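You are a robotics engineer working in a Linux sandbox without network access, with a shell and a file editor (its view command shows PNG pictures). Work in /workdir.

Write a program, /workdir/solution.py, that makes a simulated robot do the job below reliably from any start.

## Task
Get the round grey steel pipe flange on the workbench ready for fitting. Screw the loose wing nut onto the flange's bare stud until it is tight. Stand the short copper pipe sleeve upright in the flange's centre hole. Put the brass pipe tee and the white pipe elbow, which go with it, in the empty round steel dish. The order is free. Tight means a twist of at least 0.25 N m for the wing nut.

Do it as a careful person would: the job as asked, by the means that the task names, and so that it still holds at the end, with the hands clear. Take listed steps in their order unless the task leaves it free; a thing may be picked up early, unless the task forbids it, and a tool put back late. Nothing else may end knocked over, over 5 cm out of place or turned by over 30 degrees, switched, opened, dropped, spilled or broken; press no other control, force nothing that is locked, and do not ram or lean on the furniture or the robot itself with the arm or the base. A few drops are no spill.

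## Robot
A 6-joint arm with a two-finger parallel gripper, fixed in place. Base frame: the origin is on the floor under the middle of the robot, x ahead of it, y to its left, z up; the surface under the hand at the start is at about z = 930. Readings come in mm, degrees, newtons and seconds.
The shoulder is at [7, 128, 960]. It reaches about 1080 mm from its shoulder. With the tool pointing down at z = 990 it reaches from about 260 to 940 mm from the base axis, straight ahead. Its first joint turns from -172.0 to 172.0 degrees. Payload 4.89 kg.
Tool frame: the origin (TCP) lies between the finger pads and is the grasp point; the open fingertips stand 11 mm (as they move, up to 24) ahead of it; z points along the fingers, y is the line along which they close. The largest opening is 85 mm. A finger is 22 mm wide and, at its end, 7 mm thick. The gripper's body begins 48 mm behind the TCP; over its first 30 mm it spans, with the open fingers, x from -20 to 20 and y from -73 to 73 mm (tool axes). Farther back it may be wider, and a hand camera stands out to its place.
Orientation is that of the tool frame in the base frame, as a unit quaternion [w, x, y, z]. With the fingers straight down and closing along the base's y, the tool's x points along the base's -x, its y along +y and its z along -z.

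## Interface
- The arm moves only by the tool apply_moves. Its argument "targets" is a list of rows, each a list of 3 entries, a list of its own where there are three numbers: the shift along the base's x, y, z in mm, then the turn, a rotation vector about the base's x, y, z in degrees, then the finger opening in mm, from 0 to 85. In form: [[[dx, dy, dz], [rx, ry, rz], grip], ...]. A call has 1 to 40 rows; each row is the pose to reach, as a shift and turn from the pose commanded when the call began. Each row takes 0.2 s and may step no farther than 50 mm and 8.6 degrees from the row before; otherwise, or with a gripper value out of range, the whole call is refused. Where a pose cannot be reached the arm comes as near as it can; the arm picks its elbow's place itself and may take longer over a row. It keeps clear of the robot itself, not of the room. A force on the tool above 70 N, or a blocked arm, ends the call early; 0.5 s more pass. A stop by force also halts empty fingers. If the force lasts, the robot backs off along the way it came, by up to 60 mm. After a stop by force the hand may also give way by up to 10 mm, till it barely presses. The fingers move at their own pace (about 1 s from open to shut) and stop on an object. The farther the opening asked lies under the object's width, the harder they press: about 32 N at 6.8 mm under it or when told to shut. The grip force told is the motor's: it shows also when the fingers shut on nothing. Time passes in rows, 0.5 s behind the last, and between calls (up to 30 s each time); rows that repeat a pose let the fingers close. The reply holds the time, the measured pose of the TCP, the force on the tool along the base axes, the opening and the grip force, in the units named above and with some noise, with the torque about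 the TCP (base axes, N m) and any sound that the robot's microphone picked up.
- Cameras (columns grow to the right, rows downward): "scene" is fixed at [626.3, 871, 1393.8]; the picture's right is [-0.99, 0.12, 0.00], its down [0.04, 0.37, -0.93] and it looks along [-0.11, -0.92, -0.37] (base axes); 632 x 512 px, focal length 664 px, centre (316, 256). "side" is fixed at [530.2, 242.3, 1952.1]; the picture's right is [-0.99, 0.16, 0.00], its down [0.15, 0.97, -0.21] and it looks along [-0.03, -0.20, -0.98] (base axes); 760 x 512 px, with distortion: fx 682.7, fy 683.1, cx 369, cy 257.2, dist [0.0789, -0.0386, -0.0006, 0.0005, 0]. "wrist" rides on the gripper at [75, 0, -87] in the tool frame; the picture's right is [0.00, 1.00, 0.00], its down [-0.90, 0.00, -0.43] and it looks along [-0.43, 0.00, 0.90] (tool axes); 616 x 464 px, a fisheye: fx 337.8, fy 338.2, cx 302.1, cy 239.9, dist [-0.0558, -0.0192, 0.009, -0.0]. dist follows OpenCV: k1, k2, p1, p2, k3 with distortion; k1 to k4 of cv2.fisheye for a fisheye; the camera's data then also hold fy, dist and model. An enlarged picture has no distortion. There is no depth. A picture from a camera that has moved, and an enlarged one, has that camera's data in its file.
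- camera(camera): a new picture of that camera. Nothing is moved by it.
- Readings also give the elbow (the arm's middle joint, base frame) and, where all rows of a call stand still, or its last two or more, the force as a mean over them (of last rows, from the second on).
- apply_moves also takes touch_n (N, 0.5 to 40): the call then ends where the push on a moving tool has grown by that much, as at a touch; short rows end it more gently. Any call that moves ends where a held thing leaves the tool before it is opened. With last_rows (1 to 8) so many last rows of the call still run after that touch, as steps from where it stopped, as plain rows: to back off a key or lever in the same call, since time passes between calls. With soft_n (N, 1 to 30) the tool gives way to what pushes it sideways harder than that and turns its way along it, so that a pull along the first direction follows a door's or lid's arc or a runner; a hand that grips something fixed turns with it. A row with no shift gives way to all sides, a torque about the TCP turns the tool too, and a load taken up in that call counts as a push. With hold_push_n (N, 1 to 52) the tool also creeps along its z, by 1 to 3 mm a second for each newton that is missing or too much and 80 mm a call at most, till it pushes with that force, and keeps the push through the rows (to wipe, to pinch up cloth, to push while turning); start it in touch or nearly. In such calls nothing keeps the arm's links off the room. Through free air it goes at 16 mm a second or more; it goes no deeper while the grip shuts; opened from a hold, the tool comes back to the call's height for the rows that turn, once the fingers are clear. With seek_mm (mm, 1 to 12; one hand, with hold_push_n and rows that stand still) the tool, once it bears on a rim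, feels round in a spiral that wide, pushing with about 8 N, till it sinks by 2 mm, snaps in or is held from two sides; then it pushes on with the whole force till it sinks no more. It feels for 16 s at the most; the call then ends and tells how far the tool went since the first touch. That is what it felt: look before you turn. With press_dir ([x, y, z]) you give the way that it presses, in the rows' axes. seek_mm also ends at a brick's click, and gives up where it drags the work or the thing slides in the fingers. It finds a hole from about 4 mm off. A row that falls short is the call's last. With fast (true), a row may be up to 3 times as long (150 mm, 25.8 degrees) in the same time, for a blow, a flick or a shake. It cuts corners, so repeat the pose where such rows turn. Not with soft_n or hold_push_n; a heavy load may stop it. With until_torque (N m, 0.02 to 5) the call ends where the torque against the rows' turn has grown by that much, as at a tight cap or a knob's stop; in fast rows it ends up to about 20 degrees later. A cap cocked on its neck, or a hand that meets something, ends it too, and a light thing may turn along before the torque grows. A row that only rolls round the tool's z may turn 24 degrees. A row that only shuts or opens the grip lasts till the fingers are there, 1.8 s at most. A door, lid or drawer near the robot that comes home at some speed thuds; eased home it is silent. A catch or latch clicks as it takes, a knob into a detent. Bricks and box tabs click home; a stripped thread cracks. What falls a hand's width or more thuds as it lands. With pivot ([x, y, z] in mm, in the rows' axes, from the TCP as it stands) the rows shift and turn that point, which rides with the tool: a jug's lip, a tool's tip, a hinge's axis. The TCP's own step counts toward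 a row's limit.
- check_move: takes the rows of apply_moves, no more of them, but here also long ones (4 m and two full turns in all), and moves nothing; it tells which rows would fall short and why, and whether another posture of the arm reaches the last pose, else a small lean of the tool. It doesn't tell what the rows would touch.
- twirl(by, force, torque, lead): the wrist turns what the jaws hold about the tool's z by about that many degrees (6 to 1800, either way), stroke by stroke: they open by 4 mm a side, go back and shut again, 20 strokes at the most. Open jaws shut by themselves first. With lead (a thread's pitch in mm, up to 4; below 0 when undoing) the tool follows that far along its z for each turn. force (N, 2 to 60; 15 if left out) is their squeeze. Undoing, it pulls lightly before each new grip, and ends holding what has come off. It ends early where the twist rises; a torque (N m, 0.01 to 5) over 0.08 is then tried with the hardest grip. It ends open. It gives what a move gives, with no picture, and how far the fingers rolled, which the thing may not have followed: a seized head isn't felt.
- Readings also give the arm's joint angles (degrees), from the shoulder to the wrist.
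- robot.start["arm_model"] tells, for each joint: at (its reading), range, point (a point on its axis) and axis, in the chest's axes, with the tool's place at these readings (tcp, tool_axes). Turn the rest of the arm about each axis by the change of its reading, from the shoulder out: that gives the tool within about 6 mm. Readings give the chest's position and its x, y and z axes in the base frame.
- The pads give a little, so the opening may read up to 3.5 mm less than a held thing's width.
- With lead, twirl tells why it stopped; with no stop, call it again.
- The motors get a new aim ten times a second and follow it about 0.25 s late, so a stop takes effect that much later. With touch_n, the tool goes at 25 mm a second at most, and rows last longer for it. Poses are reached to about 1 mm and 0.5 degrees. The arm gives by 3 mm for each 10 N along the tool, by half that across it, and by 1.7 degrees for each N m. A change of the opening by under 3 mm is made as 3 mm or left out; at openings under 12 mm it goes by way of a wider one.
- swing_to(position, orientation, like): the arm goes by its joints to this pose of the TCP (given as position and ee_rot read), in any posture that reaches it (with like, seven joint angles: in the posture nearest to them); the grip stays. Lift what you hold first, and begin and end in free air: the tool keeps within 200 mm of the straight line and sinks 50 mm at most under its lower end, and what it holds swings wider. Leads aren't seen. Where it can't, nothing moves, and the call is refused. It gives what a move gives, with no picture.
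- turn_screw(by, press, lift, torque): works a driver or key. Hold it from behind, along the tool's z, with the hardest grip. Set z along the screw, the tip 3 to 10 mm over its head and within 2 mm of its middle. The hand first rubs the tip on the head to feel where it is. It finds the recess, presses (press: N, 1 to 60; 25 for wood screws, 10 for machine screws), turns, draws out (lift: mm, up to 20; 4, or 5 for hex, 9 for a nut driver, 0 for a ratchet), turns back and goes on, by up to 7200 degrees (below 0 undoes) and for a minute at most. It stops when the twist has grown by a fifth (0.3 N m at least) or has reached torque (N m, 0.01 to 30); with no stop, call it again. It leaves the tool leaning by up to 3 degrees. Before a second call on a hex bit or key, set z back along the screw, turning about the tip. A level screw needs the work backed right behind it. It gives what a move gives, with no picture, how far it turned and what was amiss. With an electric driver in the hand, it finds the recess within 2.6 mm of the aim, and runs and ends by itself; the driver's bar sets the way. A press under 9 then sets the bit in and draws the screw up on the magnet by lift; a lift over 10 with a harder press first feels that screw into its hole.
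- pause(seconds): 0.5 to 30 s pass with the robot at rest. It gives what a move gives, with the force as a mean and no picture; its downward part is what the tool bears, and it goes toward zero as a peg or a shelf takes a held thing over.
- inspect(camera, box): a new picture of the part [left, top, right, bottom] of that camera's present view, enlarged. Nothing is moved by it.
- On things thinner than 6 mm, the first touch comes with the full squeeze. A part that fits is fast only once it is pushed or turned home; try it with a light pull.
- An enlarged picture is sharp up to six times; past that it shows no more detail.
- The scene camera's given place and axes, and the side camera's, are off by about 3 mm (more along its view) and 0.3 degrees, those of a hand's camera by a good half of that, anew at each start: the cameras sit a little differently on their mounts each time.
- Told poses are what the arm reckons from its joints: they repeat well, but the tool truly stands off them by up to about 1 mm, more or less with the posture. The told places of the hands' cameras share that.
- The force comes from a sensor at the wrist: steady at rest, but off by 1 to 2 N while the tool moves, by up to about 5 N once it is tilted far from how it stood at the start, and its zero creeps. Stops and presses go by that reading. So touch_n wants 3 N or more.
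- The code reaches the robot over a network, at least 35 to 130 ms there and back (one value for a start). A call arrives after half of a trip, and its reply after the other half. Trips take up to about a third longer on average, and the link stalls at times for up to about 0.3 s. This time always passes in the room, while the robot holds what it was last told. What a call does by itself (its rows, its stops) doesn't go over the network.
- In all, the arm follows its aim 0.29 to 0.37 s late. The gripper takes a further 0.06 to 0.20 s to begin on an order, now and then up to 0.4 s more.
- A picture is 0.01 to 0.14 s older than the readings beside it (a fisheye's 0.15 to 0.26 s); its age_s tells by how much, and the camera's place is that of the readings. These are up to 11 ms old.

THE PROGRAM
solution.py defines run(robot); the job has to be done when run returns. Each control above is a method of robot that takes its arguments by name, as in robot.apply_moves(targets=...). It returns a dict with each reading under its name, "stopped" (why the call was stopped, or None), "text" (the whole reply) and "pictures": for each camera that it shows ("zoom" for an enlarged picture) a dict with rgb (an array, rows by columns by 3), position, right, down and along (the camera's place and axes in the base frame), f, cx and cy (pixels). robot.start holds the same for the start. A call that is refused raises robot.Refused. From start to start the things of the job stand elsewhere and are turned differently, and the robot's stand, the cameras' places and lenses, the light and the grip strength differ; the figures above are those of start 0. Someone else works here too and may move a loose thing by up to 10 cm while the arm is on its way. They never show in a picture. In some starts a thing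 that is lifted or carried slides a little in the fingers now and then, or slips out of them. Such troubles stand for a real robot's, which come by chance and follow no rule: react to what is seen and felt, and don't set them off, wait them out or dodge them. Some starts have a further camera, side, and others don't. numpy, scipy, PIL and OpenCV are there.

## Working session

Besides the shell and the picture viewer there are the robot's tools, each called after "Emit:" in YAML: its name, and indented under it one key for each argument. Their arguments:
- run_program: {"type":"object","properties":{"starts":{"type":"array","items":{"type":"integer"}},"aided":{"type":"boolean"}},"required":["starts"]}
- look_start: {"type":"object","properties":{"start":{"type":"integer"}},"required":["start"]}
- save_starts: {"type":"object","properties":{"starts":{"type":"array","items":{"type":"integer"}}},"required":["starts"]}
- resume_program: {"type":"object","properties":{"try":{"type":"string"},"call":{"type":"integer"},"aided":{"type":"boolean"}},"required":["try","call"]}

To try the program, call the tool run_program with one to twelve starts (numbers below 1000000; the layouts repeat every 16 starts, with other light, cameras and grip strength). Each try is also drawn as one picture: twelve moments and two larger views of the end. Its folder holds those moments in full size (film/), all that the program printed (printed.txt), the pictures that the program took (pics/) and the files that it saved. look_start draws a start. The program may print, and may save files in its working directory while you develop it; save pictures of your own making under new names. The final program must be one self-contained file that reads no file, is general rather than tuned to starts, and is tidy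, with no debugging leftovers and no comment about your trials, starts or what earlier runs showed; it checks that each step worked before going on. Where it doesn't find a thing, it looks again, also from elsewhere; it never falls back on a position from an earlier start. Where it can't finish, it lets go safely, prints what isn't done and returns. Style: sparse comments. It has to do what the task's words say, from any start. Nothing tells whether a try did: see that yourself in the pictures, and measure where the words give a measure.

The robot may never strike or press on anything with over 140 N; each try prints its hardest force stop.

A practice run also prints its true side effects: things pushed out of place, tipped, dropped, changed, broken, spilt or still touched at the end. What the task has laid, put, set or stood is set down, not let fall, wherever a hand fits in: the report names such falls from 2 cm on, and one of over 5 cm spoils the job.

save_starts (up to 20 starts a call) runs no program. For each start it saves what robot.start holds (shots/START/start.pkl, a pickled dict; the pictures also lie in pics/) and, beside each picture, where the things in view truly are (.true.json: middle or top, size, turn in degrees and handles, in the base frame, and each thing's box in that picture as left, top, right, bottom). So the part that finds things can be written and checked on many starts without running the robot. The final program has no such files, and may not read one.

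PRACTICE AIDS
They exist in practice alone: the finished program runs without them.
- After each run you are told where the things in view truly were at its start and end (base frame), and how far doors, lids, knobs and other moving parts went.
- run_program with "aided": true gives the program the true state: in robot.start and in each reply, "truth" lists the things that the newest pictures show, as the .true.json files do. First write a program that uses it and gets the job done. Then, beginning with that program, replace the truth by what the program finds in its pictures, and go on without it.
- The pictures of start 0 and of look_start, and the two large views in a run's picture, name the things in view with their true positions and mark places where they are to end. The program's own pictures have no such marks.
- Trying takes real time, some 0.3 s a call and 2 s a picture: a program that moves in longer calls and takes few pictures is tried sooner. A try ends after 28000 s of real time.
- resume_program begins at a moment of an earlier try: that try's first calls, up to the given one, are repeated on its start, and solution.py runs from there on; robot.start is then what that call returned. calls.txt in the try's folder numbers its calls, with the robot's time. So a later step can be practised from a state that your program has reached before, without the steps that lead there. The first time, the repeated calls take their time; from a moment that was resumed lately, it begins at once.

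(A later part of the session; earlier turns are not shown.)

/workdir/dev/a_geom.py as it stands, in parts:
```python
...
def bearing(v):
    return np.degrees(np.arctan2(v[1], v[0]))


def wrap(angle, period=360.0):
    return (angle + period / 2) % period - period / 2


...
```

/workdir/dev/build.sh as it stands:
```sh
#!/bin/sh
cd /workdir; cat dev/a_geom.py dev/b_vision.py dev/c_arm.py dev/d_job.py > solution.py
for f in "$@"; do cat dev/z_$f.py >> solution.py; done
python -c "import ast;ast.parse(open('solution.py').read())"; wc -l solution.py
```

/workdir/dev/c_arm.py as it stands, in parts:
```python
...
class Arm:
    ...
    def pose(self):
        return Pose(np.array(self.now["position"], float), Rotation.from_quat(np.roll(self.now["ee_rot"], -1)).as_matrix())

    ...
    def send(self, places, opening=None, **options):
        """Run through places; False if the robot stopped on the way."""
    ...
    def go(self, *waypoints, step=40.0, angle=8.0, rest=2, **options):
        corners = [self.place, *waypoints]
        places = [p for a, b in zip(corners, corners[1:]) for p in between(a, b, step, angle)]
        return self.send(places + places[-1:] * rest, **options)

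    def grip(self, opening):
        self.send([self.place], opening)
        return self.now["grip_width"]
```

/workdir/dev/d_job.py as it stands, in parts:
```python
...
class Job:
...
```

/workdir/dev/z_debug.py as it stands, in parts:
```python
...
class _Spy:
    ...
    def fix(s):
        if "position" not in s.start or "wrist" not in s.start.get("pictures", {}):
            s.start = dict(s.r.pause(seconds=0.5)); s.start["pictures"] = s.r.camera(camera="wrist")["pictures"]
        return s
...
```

Emit:
resume_program:
  try: "014_start3"
  call: 154
  aided: true

```text
start 3: the program ran to its end; ended at 368 s after 30 calls; force stops 0; side effects: flange is still touched; wing nut is still touched; picture: runs/015_start3/film.png
truly, at the start (base frame, mm): steel flange middle [637.0, 249.0, 950.0], turned -120.0 degrees; copper coupling middle [527.0, 345.0, 940.0], turned -98.0 degrees; plastic elbow middle [421.0, 103.0, 940.0], turned 105.0 degrees; parts dish middle [810.0, 20.0, 946.0], turned -180.0 degrees; brass tee middle [435.0, 496.0, 938.0], turned 70.0 degrees; wing nut middle [490.0, 250.0, 940.0], turned -180.0 degrees
truly, at the end (base frame, mm): steel flange middle [637.0, 249.0, 950.0], turned -121.0 degrees; copper coupling middle [527.0, 345.0, 940.0], turned -98.0 degrees; plastic elbow middle [809.0, 1.0, 944.0], turned 136.0 degrees; parts dish middle [810.0, 20.0, 946.0], turned -180.0 degrees; brass tee middle [801.0, 37.0, 945.0], turned 124.0 degrees; wing nut middle [655.0, 280.0, 956.0], turned -86.0 degrees; wing nut middle [618.0, 218.0, 955.0], turned -121.0 degrees; bulb tester switch middle [738.0, 280.0, 958.0], turned to -0.0 degrees (shut 0.0, open 50.0); bulb tester middle [810.0, 280.0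, 986.0], turned -90.0 degrees; cross-head screwdriver middle [630.0, 460.0, 942.0], turned -85.0 degrees; bulb tester cord middle [919.0, 206.0, 1012.0]; water pump pliers middle [649.0, -51.0, 938.0], turned -120.0 degrees; bulb stand middle [910.0, 80.0, 952.0], turned -180.0 degrees; light bulb middle [910.0, 80.0, 989.0], turned 180.0 degrees; cordless screwdriver bit middle [891.0, 540.0, 964.0], turned to -0.0 degrees (shut 0.0, open 360.0); right wood screw middle [720.0, 660.0, 975.0], slid to 0.0 (shut 0.0, open 20.0)
truly, parts that move: bulb tester switch turns from 0 (shut) to 50 (open) degrees: -0 at the start, -0 to -0 on the way, -0 at the end; cordless screwdriver bit turns from 0 (shut) to 360 (open) degrees: -0 at the start, -0 to -0 on the way, -0 at the end; cordless screwdriver trigger slides from 0 (shut) to 4 (open) mm: -0 at the start, -0 to -0 on the way, -0 at the end; right wood screw slides from 0 (shut) to 20 (open) mm: 0 at the start, 0 to 0 on the way, 0 at the end
push t326.9 [654.4 279.  980.4] yaw 63.0 [-3.4 -1.5 22.9] Tz 0.00 w 11.5 0.7  
turn t330.7 [654.  279.1 980.6] yaw 50.6 [ 0.8 -0.8  2.3] Tz 0.28 w 11.1 15.2 stopped in row 8: the torque grew  
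time_s: 330.7|position: [654.0, 279.1, 980.6]|ee_rot: [0.005, -0.427, 0.904, 0.0]|force: [0.8, -0.8, 2.3]|torque: [0.05, -0.02, 0.28]|grip_width: 11.1|grasp_force: 15.2|joint angles: [13.3, 23.6, 0.0, 85.4, 109.5, 89.9, -37.3]|elbow: [223.9, 46.1, 1349.9]|join
push t332.1 [654.9 280.  968.3] yaw 50.2 [-0.2  0.9  8.5] Tz 0.04 w 17.6 17.5  
turn t335.6 [654.7 279.8 968.1] yaw 36.7 [0.  0.1 2.2] Tz -0.04 w 18.1 18.4 stopped in row 9: the torque grew  

push t337.0 [654.6 279.9 968. ] yaw 36.9 [-3.4 -0.6 23.5] Tz 0.00 w 18.1 18.3  
[([637.0, 249.0, 950.0], -121.0), ([655.0, 280.0, 956.0], -112.0), ([618.0, 218.0, 955.0], -121.0)]
-0.19/18 -0.17/18 -0.13/18 -0.14/17 -0.12/17 -0.09/16 -0.02/16 -0.24/16 -0.37/16 -0.38/17 -0.36/17 -0.32/18 -0.30/18 -0.29/18 -0.31/18 -0.50/18 -0.44/18 -0.35/18 -0.24/18 -0.16/18 -0.12/18 -0.13/18
```

```bash
cd /workdir && cat > dev/z_test.py <<'E'


def run(robot):
    job = Job(_Spy(robot).fix()); arm = job.arm; arm.opening = 11.0
    def show(tag):
        n = arm.now
        print(tag, "t%.1f" % n["time_s"], arm.pose.pos, "yaw %.1f" % wrap(bearing(arm.pose.rot[:, 1]) - 90), np.array(n["force"]), "Tz %.2f" % n["torque"][2], "w", n["grip_width"], n["grasp_force"], (n["stopped"] or "")[:34], [l for l in n["text"].split("\n") if "sound" in l] or "")
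    def tr():
        T = [o for o in robot.camera(camera="wrist")["truth"] if o["name"] in ("steel flange", "wing nut")]; print([o["yaw"] for o in T[:2]])
    arm.go(arm.place + [0, 0, 0, 15, 0], rest=0); show("back")
    arm.grip(0); show("shut"); tr()
    arm.send([arm.place] * 3, hold_push_n=30); show("push")
    out = []
    for k in range(22):
        arm.send([arm.place - [0, 0, 0, 3, 0]] * 3, hold_push_n=30); out.append("%.2f/%.0f" % (arm.now["torque"][2], arm.now["grip_width"]))
        if arm.now["torque"][2] > 0.55: break
    print(*out); show("tight"); tr(); out = []
    for k in range(24):
        arm.send([arm.place + [0, 0, 0, 3, 0]] * 3, hold_push_n=30); out.append("%.2f/%.0f" % (arm.now["torque"][2], arm.now["grip_width"]))
    print(*out); show("undone"); tr()
E
dev/build.sh debug test
```

```text
1125 solution.py
```

Emit:
resume_program:
  try: "014_start3"
  call: 154
  aided: true

```text
start 3: the program ran to its end; ended at 379 s after 44 calls; force stops 0; side effects: flange is still touched; wing nut is still touched; picture: runs/016_start3/film.png
truly, at the start (base frame, mm): steel flange middle [637.0, 249.0, 950.0], turned -120.0 degrees; copper coupling middle [527.0, 345.0, 940.0], turned -98.0 degrees; plastic elbow middle [421.0, 103.0, 940.0], turned 105.0 degrees; parts dish middle [810.0, 20.0, 946.0], turned -180.0 degrees; brass tee middle [435.0, 496.0, 938.0], turned 70.0 degrees; wing nut middle [490.0, 250.0, 940.0], turned -180.0 degrees
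truly, at the end (base frame, mm): steel flange middle [636.0, 250.0, 950.0], turned -124.0 degrees; copper coupling middle [527.0, 345.0, 940.0], turned -98.0 degrees; plastic elbow middle [809.0, 1.0, 944.0], turned 136.0 degrees; parts dish middle [810.0, 20.0, 946.0], turned -180.0 degrees; brass tee middle [801.0, 37.0, 945.0], turned 124.0 degrees; wing nut middle [656.0, 280.0, 956.0], turned -75.0 degrees; wing nut middle [616.0, 220.0, 955.0], turned -124.0 degrees; bulb tester switch middle [738.0, 280.0, 958.0], turned to -0.0 degrees (shut 0.0, open 50.0); bulb tester middle [810.0, 280.0, 986.0], turned -90.0 degrees; cross-head screwdriver middle [630.0, 460.0, 942.0], turned -85.0 degrees; bulb tester cord middle [919.0, 206.0, 1012.0]; water pump pliers middle [649.0, -51.0, 938.0], turned -120.0 degrees; light bulb middle [910.0, 80.0, 989.0], turned 180.0 degrees; bulb stand middle [910.0, 80.0, 952.0], turned -180.0 degrees; cordless screwdriver bit middle [891.0, 540.0, 964.0], turned to -0.0 degrees (shut 0.0, open 360.0); cordless screwdriver trigger middle [940.0, 540.0, 992.0], slid to -0.0 (shut 0.0, open 4.0)
truly, parts that move: bulb tester switch turns from 0 (shut) to 50 (open) degrees: -0 at the start, -0 to -0 on the way, -0 at the end; cordless screwdriver bit turns from 0 (shut) to 360 (open) degrees: -0 at the start, -0 to -0 on the way, -0 at the end; right wood screw slides from 0 (shut) to 20 (open) mm: 0 at the start, 0 to 0 on the way, 0 at the end; cordless screwdriver trigger slides from 0 (shut) to 4 (open) mm: -0 at the start, -0 to -0 on the way, -0 at the end
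back t326.7 [654.1 279.2 980.9] yaw 78.0 [-0.3  0.2 -0.3] Tz -0.01 w 10.7 0.1  
shut t327.9 [654.1 279.2 980.9] yaw 78.0 [-0.1 -0.1  0. ] Tz 0.00 w 7.6 22.9  
[-120.0, -99.0]
push t329.3 [654.1 279.2 980.6] yaw 78.0 [-4.6 -1.1 28.6] Tz -0.01 w 7.6 22.7  
0.04/8 0.05/8 0.20/8 0.23/8 0.28/8 0.36/8 0.40/8 0.47/8 0.46/8 0.45/8 0.51/9 0.59/9
tight t345.9 [655.4 279.7 980.7] yaw 43.1 [-1.5 -2.2 30.5] Tz 0.59 w 9.2 22.8  
[-124.0, -124.0]
0.18/8 -0.04/8 -0.05/7 -0.08/7 -0.11/7 -0.16/7 -0.14/7 -0.23/8 -0.50/8 -0.49/8 -0.48/8 -0.44/8 -0.37/8 -0.31/8 -0.22/8 -0.16/8 -0.12/8 -0.15/8 -0.13/8 -0.12/8 -0.13/8 -0.07/8 -0.12/8 -0.09/8
undone t379.3 [656.3 279.1 980.9] yaw 113.8 [ 1.3 -2.3 30.3] Tz -0.09 w 7.6 23.2  
[-124.0, -75.0]
```

```bash
cd /workdir; wc dev/*.py; cat dev/build.sh; cat dev/a_geom.py
```

```text
  180   992  7044 dev/a_geom.py
  219  1520 11342 dev/b_vision.py
   96   525  3663 dev/base.py
   94   606  4368 dev/c_arm.py
  548  3318 28334 dev/d_job.py
  104   525  3761 dev/motion.py
   14    30   537 dev/mz.py
   19   177   785 dev/proj.py
   45   117  2380 dev/t_cal.py
   54   133  2600 dev/t_cal2.py
   22   130  1458 dev/t_cand.py
   32   102  1770 dev/t_col.py
   30    68  1841 dev/t_hull.py
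   17    59  1156 dev/t_lamp.py
   10    30   609 dev/t_match.py
    5    11   288 dev/t_post.py
   16    60   995 dev/t_space.py
   19    61  1186 dev/tv.py
   22    56   977 dev/util.py
   64   504  3920 dev/z_debug.py
   20   141  1198 dev/z_test.py
 1630  9165 80212 total
#!/bin/sh
cd /workdir; cat dev/a_geom.py dev/b_vision.py dev/c_arm.py dev/d_job.py > solution.py
for f in "$@"; do cat dev/z_$f.py >> solution.py; done
python -c "import ast;ast.parse(open('solution.py').read())"; wc -l solution.py
"""Fit a wing nut and a copper sleeve to a pipe flange, and put a tee and an elbow in the dish.

Parts are found in the wrist camera: colour proposes places, and a 3D outline fitted to an
enlarged picture confirms them. Units are mm, degrees and newtons, in the base frame.
"""
from collections import namedtuple
from itertools import product

import cv2
import numpy as np
from scipy import ndimage, optimize
from scipy.spatial.transform import Rotation

BENCH = 930.0
X, Y, UP = np.eye(3)

Pose = namedtuple("Pose", "pos rot score", defaults=[0.0])


class Setback(Exception):
    """A step did not work out and has to be tried afresh."""


def turn(vector):
    return Rotation.from_rotvec(np.asarray(vector, float), degrees=True).as_matrix()


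def heading(angle):
    return np.array([np.cos(np.radians(angle)), np.sin(np.radians(angle)), 0.0])


def bearing(v):
    return np.degrees(np.arctan2(v[1], v[0]))


def wrap(angle, period=360.0):
    return (angle + period / 2) % period - period / 2


def unit(v):
    return v / (np.linalg.norm(v, axis=-1, keepdims=True) + 1e-12)


def apart(p, q):
    return np.linalg.norm(np.asarray(p)[..., :2] - np.asarray(q)[..., :2], axis=-1)


def at(p, z):
    return np.array([p[0], p[1], z], float)


def ramp(value, zero, one):
    return np.clip((value - zero) / (one - zero), 0.0, 1.0)


# Shapes

def segment(p, q):
    n = max(2, int(np.linalg.norm(q - p) / 1.2))
    return np.c_[p + np.outer((np.arange(n) + 0.5) / n, q - p), np.tile(unit(q - p), (n, 1))]


def circle(centre, r, axis=UP):
    u = unit(np.cross(axis, [0.3, 0.5, 0.8]))
    v = np.cross(axis, u)
    a = np.linspace(0, 2 * np.pi, int(min(5 * r, 90)), endpoint=False)[:, None]
    return np.c_[centre + r * (np.cos(a) * u + np.sin(a) * v), np.cos(a) * v - np.sin(a) * u]


class Tube:
    def __init__(self, a, b, r, bore=0.0, rims=(0, 1)):
        self.a, self.b, self.r, self.bore = np.array(a, float), np.array(b, float), r, bore
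        self.axis, self.length = unit(self.b - self.a), np.linalg.norm(self.b - self.a)
        self.rims = [circle((self.a, self.b)[k], s, self.axis) for k in rims for s in (r, bore) if s]
        self.skin = np.concatenate([circle(p, r, self.axis)[::4, :3] for p in np.linspace(self.a, self.b, 4)])

    def distance(self, P):
        d = P - self.a
        t = d @ self.axis
        rho = np.sqrt(np.maximum((d * d).sum(-1) - t * t, 0))
        wall = np.maximum(rho - self.r, self.bore - rho) if self.bore else rho - self.r
        return np.maximum(wall, np.maximum(-t, t - self.length))

    def edges(self, eye):
        d = eye - self.a
        d = d - (d @ self.axis) * self.axis
        cos = self.r / (np.linalg.norm(d) + 1e-9)
        if cos > 0.5:
            return self.rims
        sides = [self.r * (cos * unit(d) + s * np.sqrt(1 - cos ** 2) * np.cross(self.axis, unit(d))) for s in (-1, 1)]
        return self.rims + [segment(self.a + s, self.b + s) for s in sides]


class Plate:
    """A convex outline in the x-z plane, with a thickness along y."""

    def __init__(self, outline, thickness):
        self.corners, self.half = np.array([[x, 0.0, z] for x, z in outline]), thickness / 2
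        pairs = list(zip(self.corners, np.roll(self.corners, 1, 0)))
        normals = np.array([unit(np.cross(q - p, Y)) for p, q in pairs])
        self.normals = normals * np.sign(((self.corners - self.corners.mean(0)) * normals).sum(1))[:, None]
        self.lines = [segment(p + s * Y, q + s * Y) for p, q in pairs for s in (-self.half, self.half)]
        self.lines += [segment(p - self.half * Y, p + self.half * Y) for p in self.corners]
        self.skin = np.concatenate([self.corners - self.half * Y, self.corners + self.half * Y])

    def distance(self, P):
        sides = (P @ self.normals.T - (self.corners * self.normals).sum(1)).max(-1)
        return np.maximum(sides, np.abs(P[..., 1]) - self.half)

    def edges(self, eye):
        return self.lines


class Bowl:
    def __init__(self, floor, rim, height):
        self.floor, self.rim, self.height = floor, rim, height
        self.lines = [circle(2 * UP, floor), circle(height * UP, rim)]
        self.skin = np.concatenate(self.lines + [circle(0 * UP, floor)])[::4, :3]

    def distance(self, P):
        slope = (self.rim - self.floor) / self.height
        wall = np.hypot(P[..., 0], P[..., 1]) - self.floor - slope * (P[..., 2] - 2)
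        return np.maximum(np.abs(wall - 1) / np.hypot(1, slope) - 0.8, P[..., 2] - self.height)

    def edges(self, eye):
        return self.lines


class Shape:
    """Solids, marks on them, and the ways to rest on a flat top as (tilt, period of the yaw)."""

    def __init__(self, solids, rests, marks=()):
        self.solids, self.marks = solids, list(marks)
        self.rests = [(turn(tilt), period) for tilt, period in rests]
        self.skin = np.concatenate([s.skin for s in solids])
        self.radius = np.hypot(self.skin[:, 0], self.skin[:, 1]).max()

    def distance(self, P):
        return np.min([s.distance(P) for s in self.solids], 0)

    def seen(self, P, eye):
        rays = P[:, None] + unit(eye - P)[:, None] * np.array([0, 1, 2, 3, 4.5, 6, 8, 10, 13, 16, 20, 25.0])[:, None]
        return self.distance(rays).min(1) > -0.3

    def outline(self, eye):
        E = np.concatenate(self.marks + [e for s in self.solids for e in s.edges(eye)])
        return E[self.seen(E[:, :3], eye)]

    def depth(self, rot):
        return -(self.skin @ rot[2]).min()


def nut_solids(x, z):
    wing = [(7, 4.6), (19.9, 8.8), (19.9, 20.2), (12.9, 20.2), (7, 9.8)]
    hub = Tube([x, 0, z], [x, 0, z + HUB_HEIGHT], 8.8, 4.6)
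    return [hub] + [Plate([(x + s * r, z + h) for r, h in wing], 3.8) for s in (-1, 1)]


def elbow_solids():
    bend = [11.5 * (X + Y - heading(a)) - 12 * (X + Y) for a in (0, 30, 60, 90)]
    solids = [Tube(p, q, 8.6, rims=()) for p, q in zip(bend, bend[1:])]
    for along, beside in ((X, Y), (Y, X)):
        start, cuff, end = (t * along - 12 * beside for t in (-0.5, 15.5, 24.5))
        solids += [Tube(start, cuff, 8.6, rims=()), Tube(cuff, end, 10.2)]
    return solids


FLANGE_TOP, STUD_TOP, STUD_OFFSET, HUB_HEIGHT, SLEEVE_HEIGHT = 15.0, 40.0, 36.0, 11.8, 21.0
UPRIGHT = [0, 0, 0]
SHAPES = {
    "flange": Shape([Tube([0, 0, 0], FLANGE_TOP * UP, 59.8, 16.7, rims=(1,)), *nut_solids(STUD_OFFSET, FLANGE_TOP),
                     *(Tube([x, 0, FLANGE_TOP], [x, 0, STUD_TOP], 3.7) for x in (-STUD_OFFSET, STUD_OFFSET))],
                    [(UPRIGHT, 360)], [circle(FLANGE_TOP * UP, r) for r in (27.6, 46.6, 52.4)]),
    "dish": Shape([Bowl(38.0, 50.8, 31.3)], [(UPRIGHT, 1)]),
    "nut": Shape(nut_solids(0, 0), [(UPRIGHT, 180), ([90, 0, 0], 360)]),
    "sleeve": Shape([Tube([0, 0, -SLEEVE_HEIGHT / 2], [0, 0, SLEEVE_HEIGHT / 2], 8.0, 6.3)], [(UPRIGHT, 1), ([90, 0, 0], 180)]),
    "tee": Shape([Tube([-19.5, 0, 0], [19.5, 0, 0], 7.9), Tube([0, 0, 0], [0, 19.3, 0], 7.9, rims=(1,))],
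                 [(UPRIGHT, 360), ([0, 90, 0], 360), ([-90, 0, 0], 180)]),
    "elbow": Shape(elbow_solids(), [(UPRIGHT, 360)]),
}
```

```bash
cd /workdir; cat dev/b_vision.py
```

```text
# Pictures

AREA, CELL = np.array([[240.0, -400.0], [1120.0, 880.0]]), 8.0
# Height to look at, radius of the colour patch, and radii of the rings that show from above.
CUES = {"flange": (15, 55, (16.7, 59.8)), "dish": (31, 48, (50.8,)), "nut": (12, 10, (4.6, 8.8)),
        "sleeve": (12, 10, ()), "tee": (10, 16, ()), "elbow": (12, 24, ())}


def project(pic, P):
    d = np.asarray(P, float) - pic["position"]
    x, y, z = d @ pic["right"], d @ pic["down"], d @ pic["along"]
    if pic.get("model") == "fisheye":
        r = np.hypot(x, y) + 1e-9
        t = np.minimum(np.arctan2(r, z), 1.4)
        scale = t * np.polyval([*pic["dist"][::-1], 1.0], t * t) / r
    else:
        scale = 1 / np.maximum(z, 1e-3)
    return np.stack([pic["f"] * x * scale + pic["cx"], pic.get("fy", pic["f"]) * y * scale + pic["cy"]], -1)


def sample(image, uv, border=cv2.BORDER_REPLICATE):
    return cv2.remap(image, uv.astype(np.float32), None, cv2.INTER_LINEAR, borderMode=border)


def tone(rgb):
    """Redness, yellowness and brightness, as logarithms."""
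    L = np.log(cv2.GaussianBlur(rgb.astype(np.float32), (0, 0), 0.7) + 4)
    return np.stack([L[..., 0] - L[..., 1], L[..., 1] - L[..., 2], L.mean(-1)], -1)


def likeness(name, tones):
    """How well tones, taken relative to the bench's, suit a thing."""
    red, yellow, light = np.moveaxis(tones, -1, 0)
    if name == "sleeve":
        return ramp(red, 0.1, 0.25) * ramp(red, 0.9, 0.7) * ramp(light, 0.3, -0.1) * ramp(yellow, -0.15, 0.0)
    if name == "tee":
        return ramp(yellow - red, 0.1, 0.28) * ramp(red, 0.35, 0.25)
    if name == "elbow":
        return ramp(light, 0.25, 0.55) * ramp(yellow, -0.04, -0.12)
    if name == "post":
        return ramp(red - 0.5 * yellow, 0.025, 0.065) * ramp(red, 0.35, 0.25) * ramp(yellow, -0.14, -0.08)
    if name == "bench":
        return ramp(np.abs(red - 0.45 * yellow), 0.09, 0.05) * ramp(np.abs(yellow), 0.2, 0.14) * ramp(np.abs(light + 0.25), 0.8, 0.6)
    return ramp(red + yellow, -0.08, -0.24) * ramp(light, -0.9, -0.4) * ramp(light, 1.0, 0.7)


def edge_field(rgb, faint, blur):
    """Edge directions as doubled-angle vectors, of unit length wherever the edge is distinct."""
    L = cv2.GaussianBlur(np.log(rgb.astype(np.float32) + 20), (0, 0), 0.7)
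    gx, gy = cv2.Scharr(L, -1, 1, 0) / 32, cv2.Scharr(L, -1, 0, 1) / 32
    xx, yy, xy = (gx * gx).mean(-1), (gy * gy).mean(-1), (gx * gy).mean(-1)
    return cv2.GaussianBlur(np.stack([xx - yy, 2 * xy], -1) / (xx + yy + float(faint) ** 2)[..., None], (0, 0), blur)


def facing(pic, centre, half, pixel):
    """The picture redrawn for a pinhole camera that faces centre, at pixel mm a pixel."""
    distance, n = np.linalg.norm(centre - pic["position"]), int(half / pixel)
    along = unit(centre - pic["position"])
    right = unit(np.cross(pic["down"], along))
    view = dict(position=pic["position"], right=right, down=np.cross(along, right), along=along, f=distance / pixel, cx=n, cy=n)
    steps = np.arange(-n, n + 1)[:, None] * pixel
    source = cv2.GaussianBlur(pic["rgb"].astype(np.float32), (0, 0), max(0.3, 0.4 * pic["f"] / view["f"]))
    view["rgb"] = sample(source, project(pic, centre + steps * right + steps[:, None] * view["down"]))
    return view


def visible(pic, shape, pos, rot):
    outline = shape.outline((pic["position"] - pos) @ rot)
    if pic.get("obscured"):
        shown = in_view(pic, outline[:, :3] @ rot.T + pos)
        if shown.mean() > 0.25:
            return outline[shown]
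    return outline


def draw(view, outline, pos, rot):
    """Pixels of an outline's points, and the doubled-angle vectors of their normals."""
    P = outline[:, :3] @ rot.T + pos
    uv = project(view, P)
    d = project(view, P + outline[:, 3:] @ rot.T) - uv
    length = np.linalg.norm(d, axis=1, keepdims=True) + 1e-9
    return uv, np.c_[d[:, 1] ** 2 - d[:, 0] ** 2, -2 * d[:, 0] * d[:, 1]] / length / length.mean()


def refine(pic, shape, pose, shifts=(X, Y), turns=(UP,), pixels=(0.5, 0.2), stiffness=0.0):
    """Shift and turn a pose along and about the given axes till its outline lies on the edges."""
    shifts, turns = np.reshape(shifts, (-1, 3)), np.reshape(turns, (-1, 3)) * np.degrees(1 / max(shape.radius, 15))
    start = pose
    for pixel in pixels:
        view = facing(pic, pose.pos, shape.radius + 22, pixel)
        field = edge_field(view["rgb"], 0.008 + 0.035 * pixel, 1.3)
        outline = visible(pic, shape, pose.pos, pose.rot)

        def moved(q, pose=pose):
            return pose.pos + q[:len(shifts)] @ shifts, turn(q[len(shifts):] @ turns) @ pose.rot

        def cost(q):
            pos, rot = moved(q)
            uv, normals = draw(view, outline, pos, rot)
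            found = np.stack([ndimage.map_coordinates(field[..., k], uv.T[::-1], order=1) for k in (0, 1)], -1)
            return stiffness * ((pos - start.pos) ** 2).sum() - (found * normals).sum(1).mean()

        n = len(shifts) + len(turns)
        simplex = np.r_[np.zeros((1, n)), 2 * pixel * np.eye(n)]
        best = optimize.minimize(cost, simplex[0], method="Nelder-Mead", options=dict(initial_simplex=simplex, xatol=0.02, fatol=1e-3))
        pose = Pose(*moved(best.x), -best.fun)
    return pose


def match(pic, shape, centre, top, reach, rots=None):
    """The best poses of a shape that rests at height top, within reach of centre."""
    pixel = 0.6 + shape.radius / 150
    if rots is None:
        rots = [turn(yaw * UP) @ rest for rest, period in shape.rests for yaw in np.arange(0, period, 6 if shape.radius > 40 else 9)]
    view = facing(pic, at(centre, top + 10), shape.radius + 22 + reach, pixel)
    field = edge_field(view["rgb"], 0.008 + 0.035 * pixel, 1.0)
    n, poses = int(reach / pixel), []
    for rot in rots:
        pos = at(centre, top + shape.depth(rot))
        uv, normals = draw(view, visible(pic, shape, pos, rot), pos, rot)
        stencil = np.zeros((len(field) - 2 * n, len(field) - 2 * n, 2), np.float32)
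        cells = np.clip(np.round(uv).astype(int) - n, 0, len(stencil) - 1)
        np.add.at(stencil, (cells[:, 1], cells[:, 0]), normals / len(uv))
        _, score, _, shift = cv2.minMaxLoc(cv2.matchTemplate(field, stencil, cv2.TM_CCORR))
        u, v = (project(view, pos) + shift - n - view["cx"]) / view["f"]
        ray = view["along"] + u * view["right"] + v * view["down"]
        poses.append(Pose(pic["position"] + ray * (pos[2] - pic["position"][2]) / ray[2], rot, score))
    poses.sort(key=lambda p: -p.score)
    leaders = []
    for pose in poses:
        if len(leaders) < 4 and all(apart(pose.pos, p.pos) > 4 or np.trace(pose.rot.T @ p.rot) < 2.85 for p in leaders):
            leaders.append(pose)
    return [refine(pic, shape, pose) for pose in leaders]


def colour_share(pic, name, pose, wood):
    shape = SHAPES[name]
    skin = shape.skin[shape.seen(shape.skin, (pic["position"] - pose.pos) @ pose.rot)]
    uv = project(pic, 0.9 * skin @ pose.rot.T + pose.pos)
    return likeness(name, sample(tone(pic["rgb"]), uv[None]) - wood).mean()


def in_view(pic, P, spread=53.0):
    """Which points show in a picture, ahead of the fingertips or between wide open fingers."""
    uv, (rows, columns) = project(pic, P), pic["rgb"].shape[:2]
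    d = (P - pic["position"]) @ pic["hand"]
    inside = (uv > 8).all(-1) & (uv < [columns - 8, rows - 8]).all(-1) & (unit(P - pic["position"]) @ pic["along"] > np.cos(np.radians(spread)))
    gap = pic.get("open", False) & (np.abs(d[..., 1]) < -0.42 * d[..., 0]) & (d[..., 0] > -1.1 * d[..., 2])
    return inside & (gap | (d[..., 0] > -0.56 * d[..., 2]))


def lattice(step, z):
    return np.stack(np.meshgrid(np.arange(AREA[0, 0], AREA[1, 0], step), np.arange(AREA[0, 1], AREA[1, 1], step), z, indexing="ij"), -1)


def candidates(pic, name, wood, count=3):
    """Likely places of a thing in one picture, as (promise, place)."""
    height, radius, rings = CUES[name]
    step = 1.5
    P = lattice(step, BENCH + height)[:, :, 0]
    uv = project(pic, P)
    like = likeness(name, sample(tone(pic["rgb"]), uv) - wood).astype(np.float32)
    a = step * np.arange(-int(radius), int(radius) + 1)
    r, angle = np.hypot(a, a[:, None]), np.arctan2(a[:, None], a)
    core, halo = r < radius, (r > 1.2 * radius) & (r < 1.5 * radius)
    promise = cv2.filter2D(like, -1, core / core.sum() - halo / halo.sum())
    field = edge_field(sample(pic["rgb"], uv), 0.03, 0.6)
    for ring in rings:
        weight = np.exp(-((r - ring) / step) ** 2)
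        for k, part in enumerate((np.cos(2 * angle), np.sin(2 * angle))):
            promise += cv2.filter2D(field[..., k], -1, 2 * part * weight / weight.sum() / len(rings))
    peaks = (promise == ndimage.maximum_filter(promise, 21)) & in_view(pic, P) & (promise > 0.15)
    return sorted(zip(promise[peaks], P[peaks]), key=lambda c: -c[0])[:count]


def find_post(pic, wood):
    """The foot of the lamp's post, on the side where the forearm passes, or None."""
    P = lattice(2.0, BENCH + 30)[:, :, 0]
    tones = cv2.GaussianBlur(sample(tone(pic["rgb"]), project(pic, P)), (0, 0), 1.5) - wood
    mask = (likeness("post", tones) > 0.5) & in_view(pic, P, 60.0) & (P[..., 1] < pic["position"][1])
    labels, _ = ndimage.label(ndimage.binary_opening(ndimage.binary_closing(mask, iterations=3), iterations=6))
    sizes = np.bincount(labels[labels > 0], minlength=1)
    if sizes.max() < 400:
        return None
    post = P[labels == sizes.argmax()]
    return post[np.argsort(apart(post, pic["position"]))[:300]].mean(0)


def bare_bench(pic, wood):
    """Where a picture shows the bench's plane, and where it shows bare wood there."""
    P = lattice(2.0, BENCH)[:, :, 0]
    tones = cv2.GaussianBlur(sample(tone(pic["rgb"]), project(pic, P)), (0, 0), 0.8) - wood
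    shown = in_view(pic, P)
    wooden = ((likeness("bench", tones) > 0.5) & shown).astype(np.float32)
    usual = cv2.blur(wooden * tones[..., 2], (120, 120)) / (cv2.blur(wooden, (120, 120)) + 1e-3)
    return shown, ndimage.binary_opening(wooden * (tones[..., 2] < usual + 0.3), iterations=4)


def free_space(views, known):
    """Distance to the clutter, on a grid: what the bench could seldom be seen through counts as clutter."""
    P, V = lattice(2.0, BENCH)[:, :, 0], lattice(CELL, BENCH + CELL * np.arange(0.5, 20))
    outline = cv2.convexHull(cv2.findNonZero(np.uint8(sum(np.uint8(bare) for _, _, bare in views) > 1)))
    bench = ndimage.binary_erosion(cv2.fillConvexPoly(np.zeros(P.shape[:2], np.uint8), outline, 1), iterations=4)
    telling = bench & np.all([apart(P, pose.pos) > SHAPES[name].radius + 20 for name, pose in known.items()], 0)
    seen, through = np.zeros((2, *V.shape[:3]))
    for eye, shown, bare in views:
        foot = eye + (V - eye) * (BENCH - eye[2]) / (V[..., 2:] - eye[2])
        cells = ((foot[..., :2] - AREA[0]) / 2)[..., ::-1].reshape(len(V), -1, 2)
        for count, mask in ((seen, shown & telling), (through, bare)):
            count += sample(mask.astype(np.float32), cells, cv2.BORDER_CONSTANT).reshape(seen.shape)
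    solid = (seen > 1.5) & (through < 0.25 * seen)
    solid[..., 0] |= ~bench[::4, ::4]
    for name, pose in known.items():
        solid[apart(V[:, :, 0], pose.pos) < SHAPES[name].radius + 14] = False
    labels, _ = ndimage.label(solid)
    solid &= np.isin(labels, labels[..., :3])
    return CELL * (ndimage.distance_transform_edt(~solid) - 0.5)
```

```bash
cd /workdir; cat dev/c_arm.py; cat dev/z_debug.py; cat dev/z_test.py
```

```text
# The arm. A place of the hand is (x, y, z, yaw, pitch); the fingers always close level.

BASE = np.array([60.0, 0.0, 960.0])
EASE, GIVE = 25.0, 0.3


def frame(yaw, pitch=0.0):
    """The tool's axes: pointing down, leant towards the heading yaw by pitch."""
    return turn(yaw * UP) @ turn(-pitch * Y) @ np.diag([-1.0, 1.0, -1.0])


def raised(place, dz):
    return place + [0, 0, dz, 0, 0]


def tip_ahead(width):
    return 57.15 * np.sqrt(1 - (width / 114.3 - 0.108) ** 2) - 33.4


def finger_balls(width):
    """Balls (x, y, z, radius) that fill the fingers, in the tool frame."""
    rows = [(3.5, 3.5, 3.5), (11, 3.5, 3.5), (21, 6.5, 6.5), (33, 8, 8), (45, 13, 11)]
    return np.array([[x * (11 - r), side * (width / 2 + out), tip_ahead(width) - back, r]
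                     for back, out, r in rows for x in (-1, 0, 1) for side in (-1, 1)])


def skeleton(place, width):
    """How far the arm is from its limits at a place, and balls that fill hand and forearm."""
    pos, rot = place[:3], frame(*place[3:])
    x, y, z = rot.T
    wrist = pos - 242 * z
    swing = bearing(wrist - BASE) - np.degrees(np.arcsin(min(1.0, 134 / apart(wrist, BASE))))
    normal = heading(swing + 90)
    knuckle = wrist - 100 * unit(np.cross(z, normal))
    forearm, shoulder = knuckle - 127 * normal, BASE + 7 * normal
    span, line = np.linalg.norm(forearm - shoulder), unit(forearm - shoulder)
    along = np.clip((425 ** 2 - 392 ** 2 + span ** 2) / (2 * span), -425, 425)
    elbow = shoulder + along * line + np.sqrt(425 ** 2 - along ** 2) * np.cross(line, normal)
    roll = np.degrees(np.arctan2(np.cross(normal, y) @ z, normal @ y))
    roll = swing - place[3] + wrap(roll - swing + place[3])
    links = [(elbow, forearm, 46), (forearm - 25 * normal, knuckle, 46), (knuckle, wrist, 44), (wrist - 20 * z, pos - 95 * z, 44),
             (pos - 65 * z - 52 * y, pos - 65 * z + 52 * y, 18), (pos - 104 * z - 40 * x, pos - 104 * z + 80 * x, 24)]
    fingers = finger_balls(width)
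    balls = [np.c_[np.linspace(p, q, 7), np.full(7, r)] for p, q, r in links] + [np.c_[fingers[:, :3] @ rot.T + pos, fingers[:, 3]]]
    return min(800 - span, span - 230, 160 - abs(roll), 175 - abs(place[3])), np.concatenate(balls)


def between(a, b, step, angle):
    n = max(1, np.ceil(np.linalg.norm((b - a)[:3]) / step), np.ceil(np.linalg.norm((b - a)[3:]) / angle))
    return list(np.linspace(a, b, int(n) + 1)[1:])


class Arm:
    def __init__(self, robot):
        self.robot, self.now, self.opening = robot, robot.start, 85.0
        self.aim = self.pose

    @property
    def pose(self):
        return Pose(np.array(self.now["position"], float), Rotation.from_quat(np.roll(self.now["ee_rot"], -1)).as_matrix())

    @property
    def place(self):
        _, y, z = self.aim.rot.T
        yaw = wrap(bearing(y) - 90)
        return np.r_[self.aim.pos, yaw, np.degrees(np.arcsin(z @ heading(yaw)))]

    def send(self, places, opening=None, **options):
        """Run through places; False if the robot stopped on the way."""
        self.opening = self.opening if opening is None else float(opening)
        for k in range(0, len(places), 40):
            poses = [Pose(p[:3], frame(*p[3:])) for p in places[k:k + 40]]
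            rows = [[(p.pos - self.aim.pos).tolist(), Rotation.from_matrix(p.rot @ self.aim.rot.T).as_rotvec(degrees=True).tolist(),
                     self.opening] for p in poses]
            self.now = self.robot.apply_moves(targets=rows, **options)
            pose, self.aim = self.pose, poses[-1]
            if "hold_push_n" in options and "seek_mm" not in options and not self.now["stopped"]:
                self.aim = self.aim._replace(pos=at(self.aim.pos, pose.pos[2] - GIVE * self.now["force"][2]))
            elif self.now["stopped"] or np.linalg.norm(pose.pos - self.aim.pos) > 1.2 or np.abs(pose.rot - self.aim.rot).max() > 0.025:
                self.aim = pose
            if self.now["stopped"]:
                return False
        return True

    def go(self, *waypoints, step=40.0, angle=8.0, rest=2, **options):
        corners = [self.place, *waypoints]
        places = [p for a, b in zip(corners, corners[1:]) for p in between(a, b, step, angle)]
        return self.send(places + places[-1:] * rest, **options)

    def grip(self, opening):
        self.send([self.place], opening)
        return self.now["grip_width"]


import pickle as _pk, time as _tm
np.set_printoptions(precision=1, suppress=True, linewidth=200)
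_N = dict(flange="steel flange", dish="parts dish", nut="wing nut", sleeve="copper coupling", tee="brass tee", elbow="plastic elbow")
_S = dict(truth=[], n=0, log=open("log.txt", "w"))
def _log(*a):
    print(*a, file=_S["log"], flush=True)
class _Spy:
    def __init__(s, r): s.r = r; s.start = r.start; s.Refused = r.Refused; s.calls = 0
    def fix(s):
        if "position" not in s.start or "wrist" not in s.start.get("pictures", {}):
            s.start = dict(s.r.pause(seconds=0.5)); s.start["pictures"] = s.r.camera(camera="wrist")["pictures"]
        return s
    def __getattr__(s, k):
        def f(**kw):
            out = getattr(s.r, k)(**kw); s.calls += 1
            if "truth" in out and out["truth"]: _S["truth"] = out["truth"]
            if k == "apply_moves" and (out["stopped"] or "hold_push_n" in kw):
                _log("   #%d t%.0f" % (s.calls, out["time_s"]), " ".join("%s=%s" % (a[:4], b) for a, b in kw.items() if a != "targets"), np.array(out["position"]), "F", np.array(out["force"]), "Tz %.2f" % out["torque"][2], "w", out["grip_width"], (out["stopped"] or "").replace("stopped in row", "R").replace("the force on the tool changed by as much", "touch|").split("|")[0][:50], "yaw %.0f" % wrap(bearing(Rotation.from_quat(np.roll(out["ee_rot"], -1)).as_matrix()[:, 1]) - 90), [l for l in out["text"].split("\n") if "sound" in l] or "")
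            return out
        return f
def _wrap(name, show=None):
    old = getattr(Job, name)
    def new(self, *a, **k):
        if not show: _log("#%d t%.0f %s" % (self.robot.calls, self.arm.now["time_s"], name), *[x for x in a if isinstance(x, str)])
        t = _tm.process_time()
        try: out = old(self, *a, **k)
        except Setback as e:
            if not show: _log("  !!", name, e)
            raise
        if show: show(self, out, a, _tm.process_time() - t)
        return out
    setattr(Job, name, new)
def _near(name, pos):
    c = [o for o in _S["truth"] if o["name"] == _N[name]]
    return min(c, key=lambda o: apart(o["centre"], pos)) if c else None
_match, _photo = match, Job.photo
def match(*a, **k):
    out = _match(*a, **k); _S.setdefault("poses", []).extend(out); return out
def _ph(self, *a, **k):
    p = _photo(self, *a, **k); _S["pic"] = p; _S["poses"] = []; _S["n"] += 1
    _pk.dump((p, dict(self.things), self.hold and tuple(self.hold), self.wood) if False else (p, {n: tuple(v) for n, v in self.things.items()}, self.wood), open("p%03d.pkl" % _S["n"], "wb"))
    return p
Job.photo = _ph
def _ident(self, out, a, dt):
    best = out or max(_S["poses"], key=lambda p: p.score, default=None)
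    if best is None: return _log("  id", a[0], "nothing")
    o = _near(a[0], best.pos)
    _log("  id p%03d" % _S["n"], a[0], "OK" if out else "no", best.pos, "yaw %.0f up %.1f s %.2f c %.2f" % (bearing(best.rot[:, 0]), best.rot[2, 2], best.score, colour_share(_S["pic"], a[0], best, self.wood)),
         *(["err", (best.pos - o["centre"])[:2], "tilt", o.get("tilt")] if o and out else []))
_wrap("identify", _ident)
_wrap("plan_grasp", lambda s, o, a, dt: _log("  grasp", o, "%.1fs" % dt))
_wrap("dish_place", lambda s, o, a, dt: _log("  dish place", o, o[:2] - s.things["dish"].pos[:2], "%.1fs" % dt))
def _slide(s, o, a, dt):
    t = _near(s.hold.name, s.held().pos)
    _log("  slide p%03d" % _S["n"], s.hold.pos, "pitch %.1f" % o, "s %.2f" % max(p.score for p in _S["poses"]), *(["err", s.held().pos - t["centre"], "tilt", t["tilt"]] if t else []))
_wrap("check_slide", _slide)
_wrap("calibrate", lambda s, o, a, dt: _log("  lens", s.lens_error, "post", s.post))
_wrap("travel", lambda s, o, a, dt: dt > 1 and _log("  travel cpu %.1f" % dt, a[0]))
for _n in ("survey", "pick", "park", "stow", "slip_nut_on", "screw", "tighten", "seat", "let_go"): _wrap(_n)
_run = run
def run(robot):
    _run(_Spy(robot).fix())


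def run(robot):
    job = Job(_Spy(robot).fix()); arm = job.arm; arm.opening = 11.0
    def show(tag):
        n = arm.now
        print(tag, "t%.1f" % n["time_s"], arm.pose.pos, "yaw %.1f" % wrap(bearing(arm.pose.rot[:, 1]) - 90), np.array(n["force"]), "Tz %.2f" % n["torque"][2], "w", n["grip_width"], n["grasp_force"], (n["stopped"] or "")[:34], [l for l in n["text"].split("\n") if "sound" in l] or "")
    def tr():
        T = [o for o in robot.camera(camera="wrist")["truth"] if o["name"] in ("steel flange", "wing nut")]; print([o["yaw"] for o in T[:2]])
    arm.go(arm.place + [0, 0, 0, 15, 0], rest=0); show("back")
    arm.grip(0); show("shut"); tr()
    arm.send([arm.place] * 3, hold_push_n=30); show("push")
    out = []
    for k in range(22):
        arm.send([arm.place - [0, 0, 0, 3, 0]] * 3, hold_push_n=30); out.append("%.2f/%.0f" % (arm.now["torque"][2], arm.now["grip_width"]))
        if arm.now["torque"][2] > 0.55: break
    print(*out); show("tight"); tr(); out = []
    for k in range(24):
        arm.send([arm.place + [0, 0, 0, 3, 0]] * 3, hold_push_n=30); out.append("%.2f/%.0f" % (arm.now["torque"][2], arm.now["grip_width"]))
    print(*out); show("undone"); tr()
```

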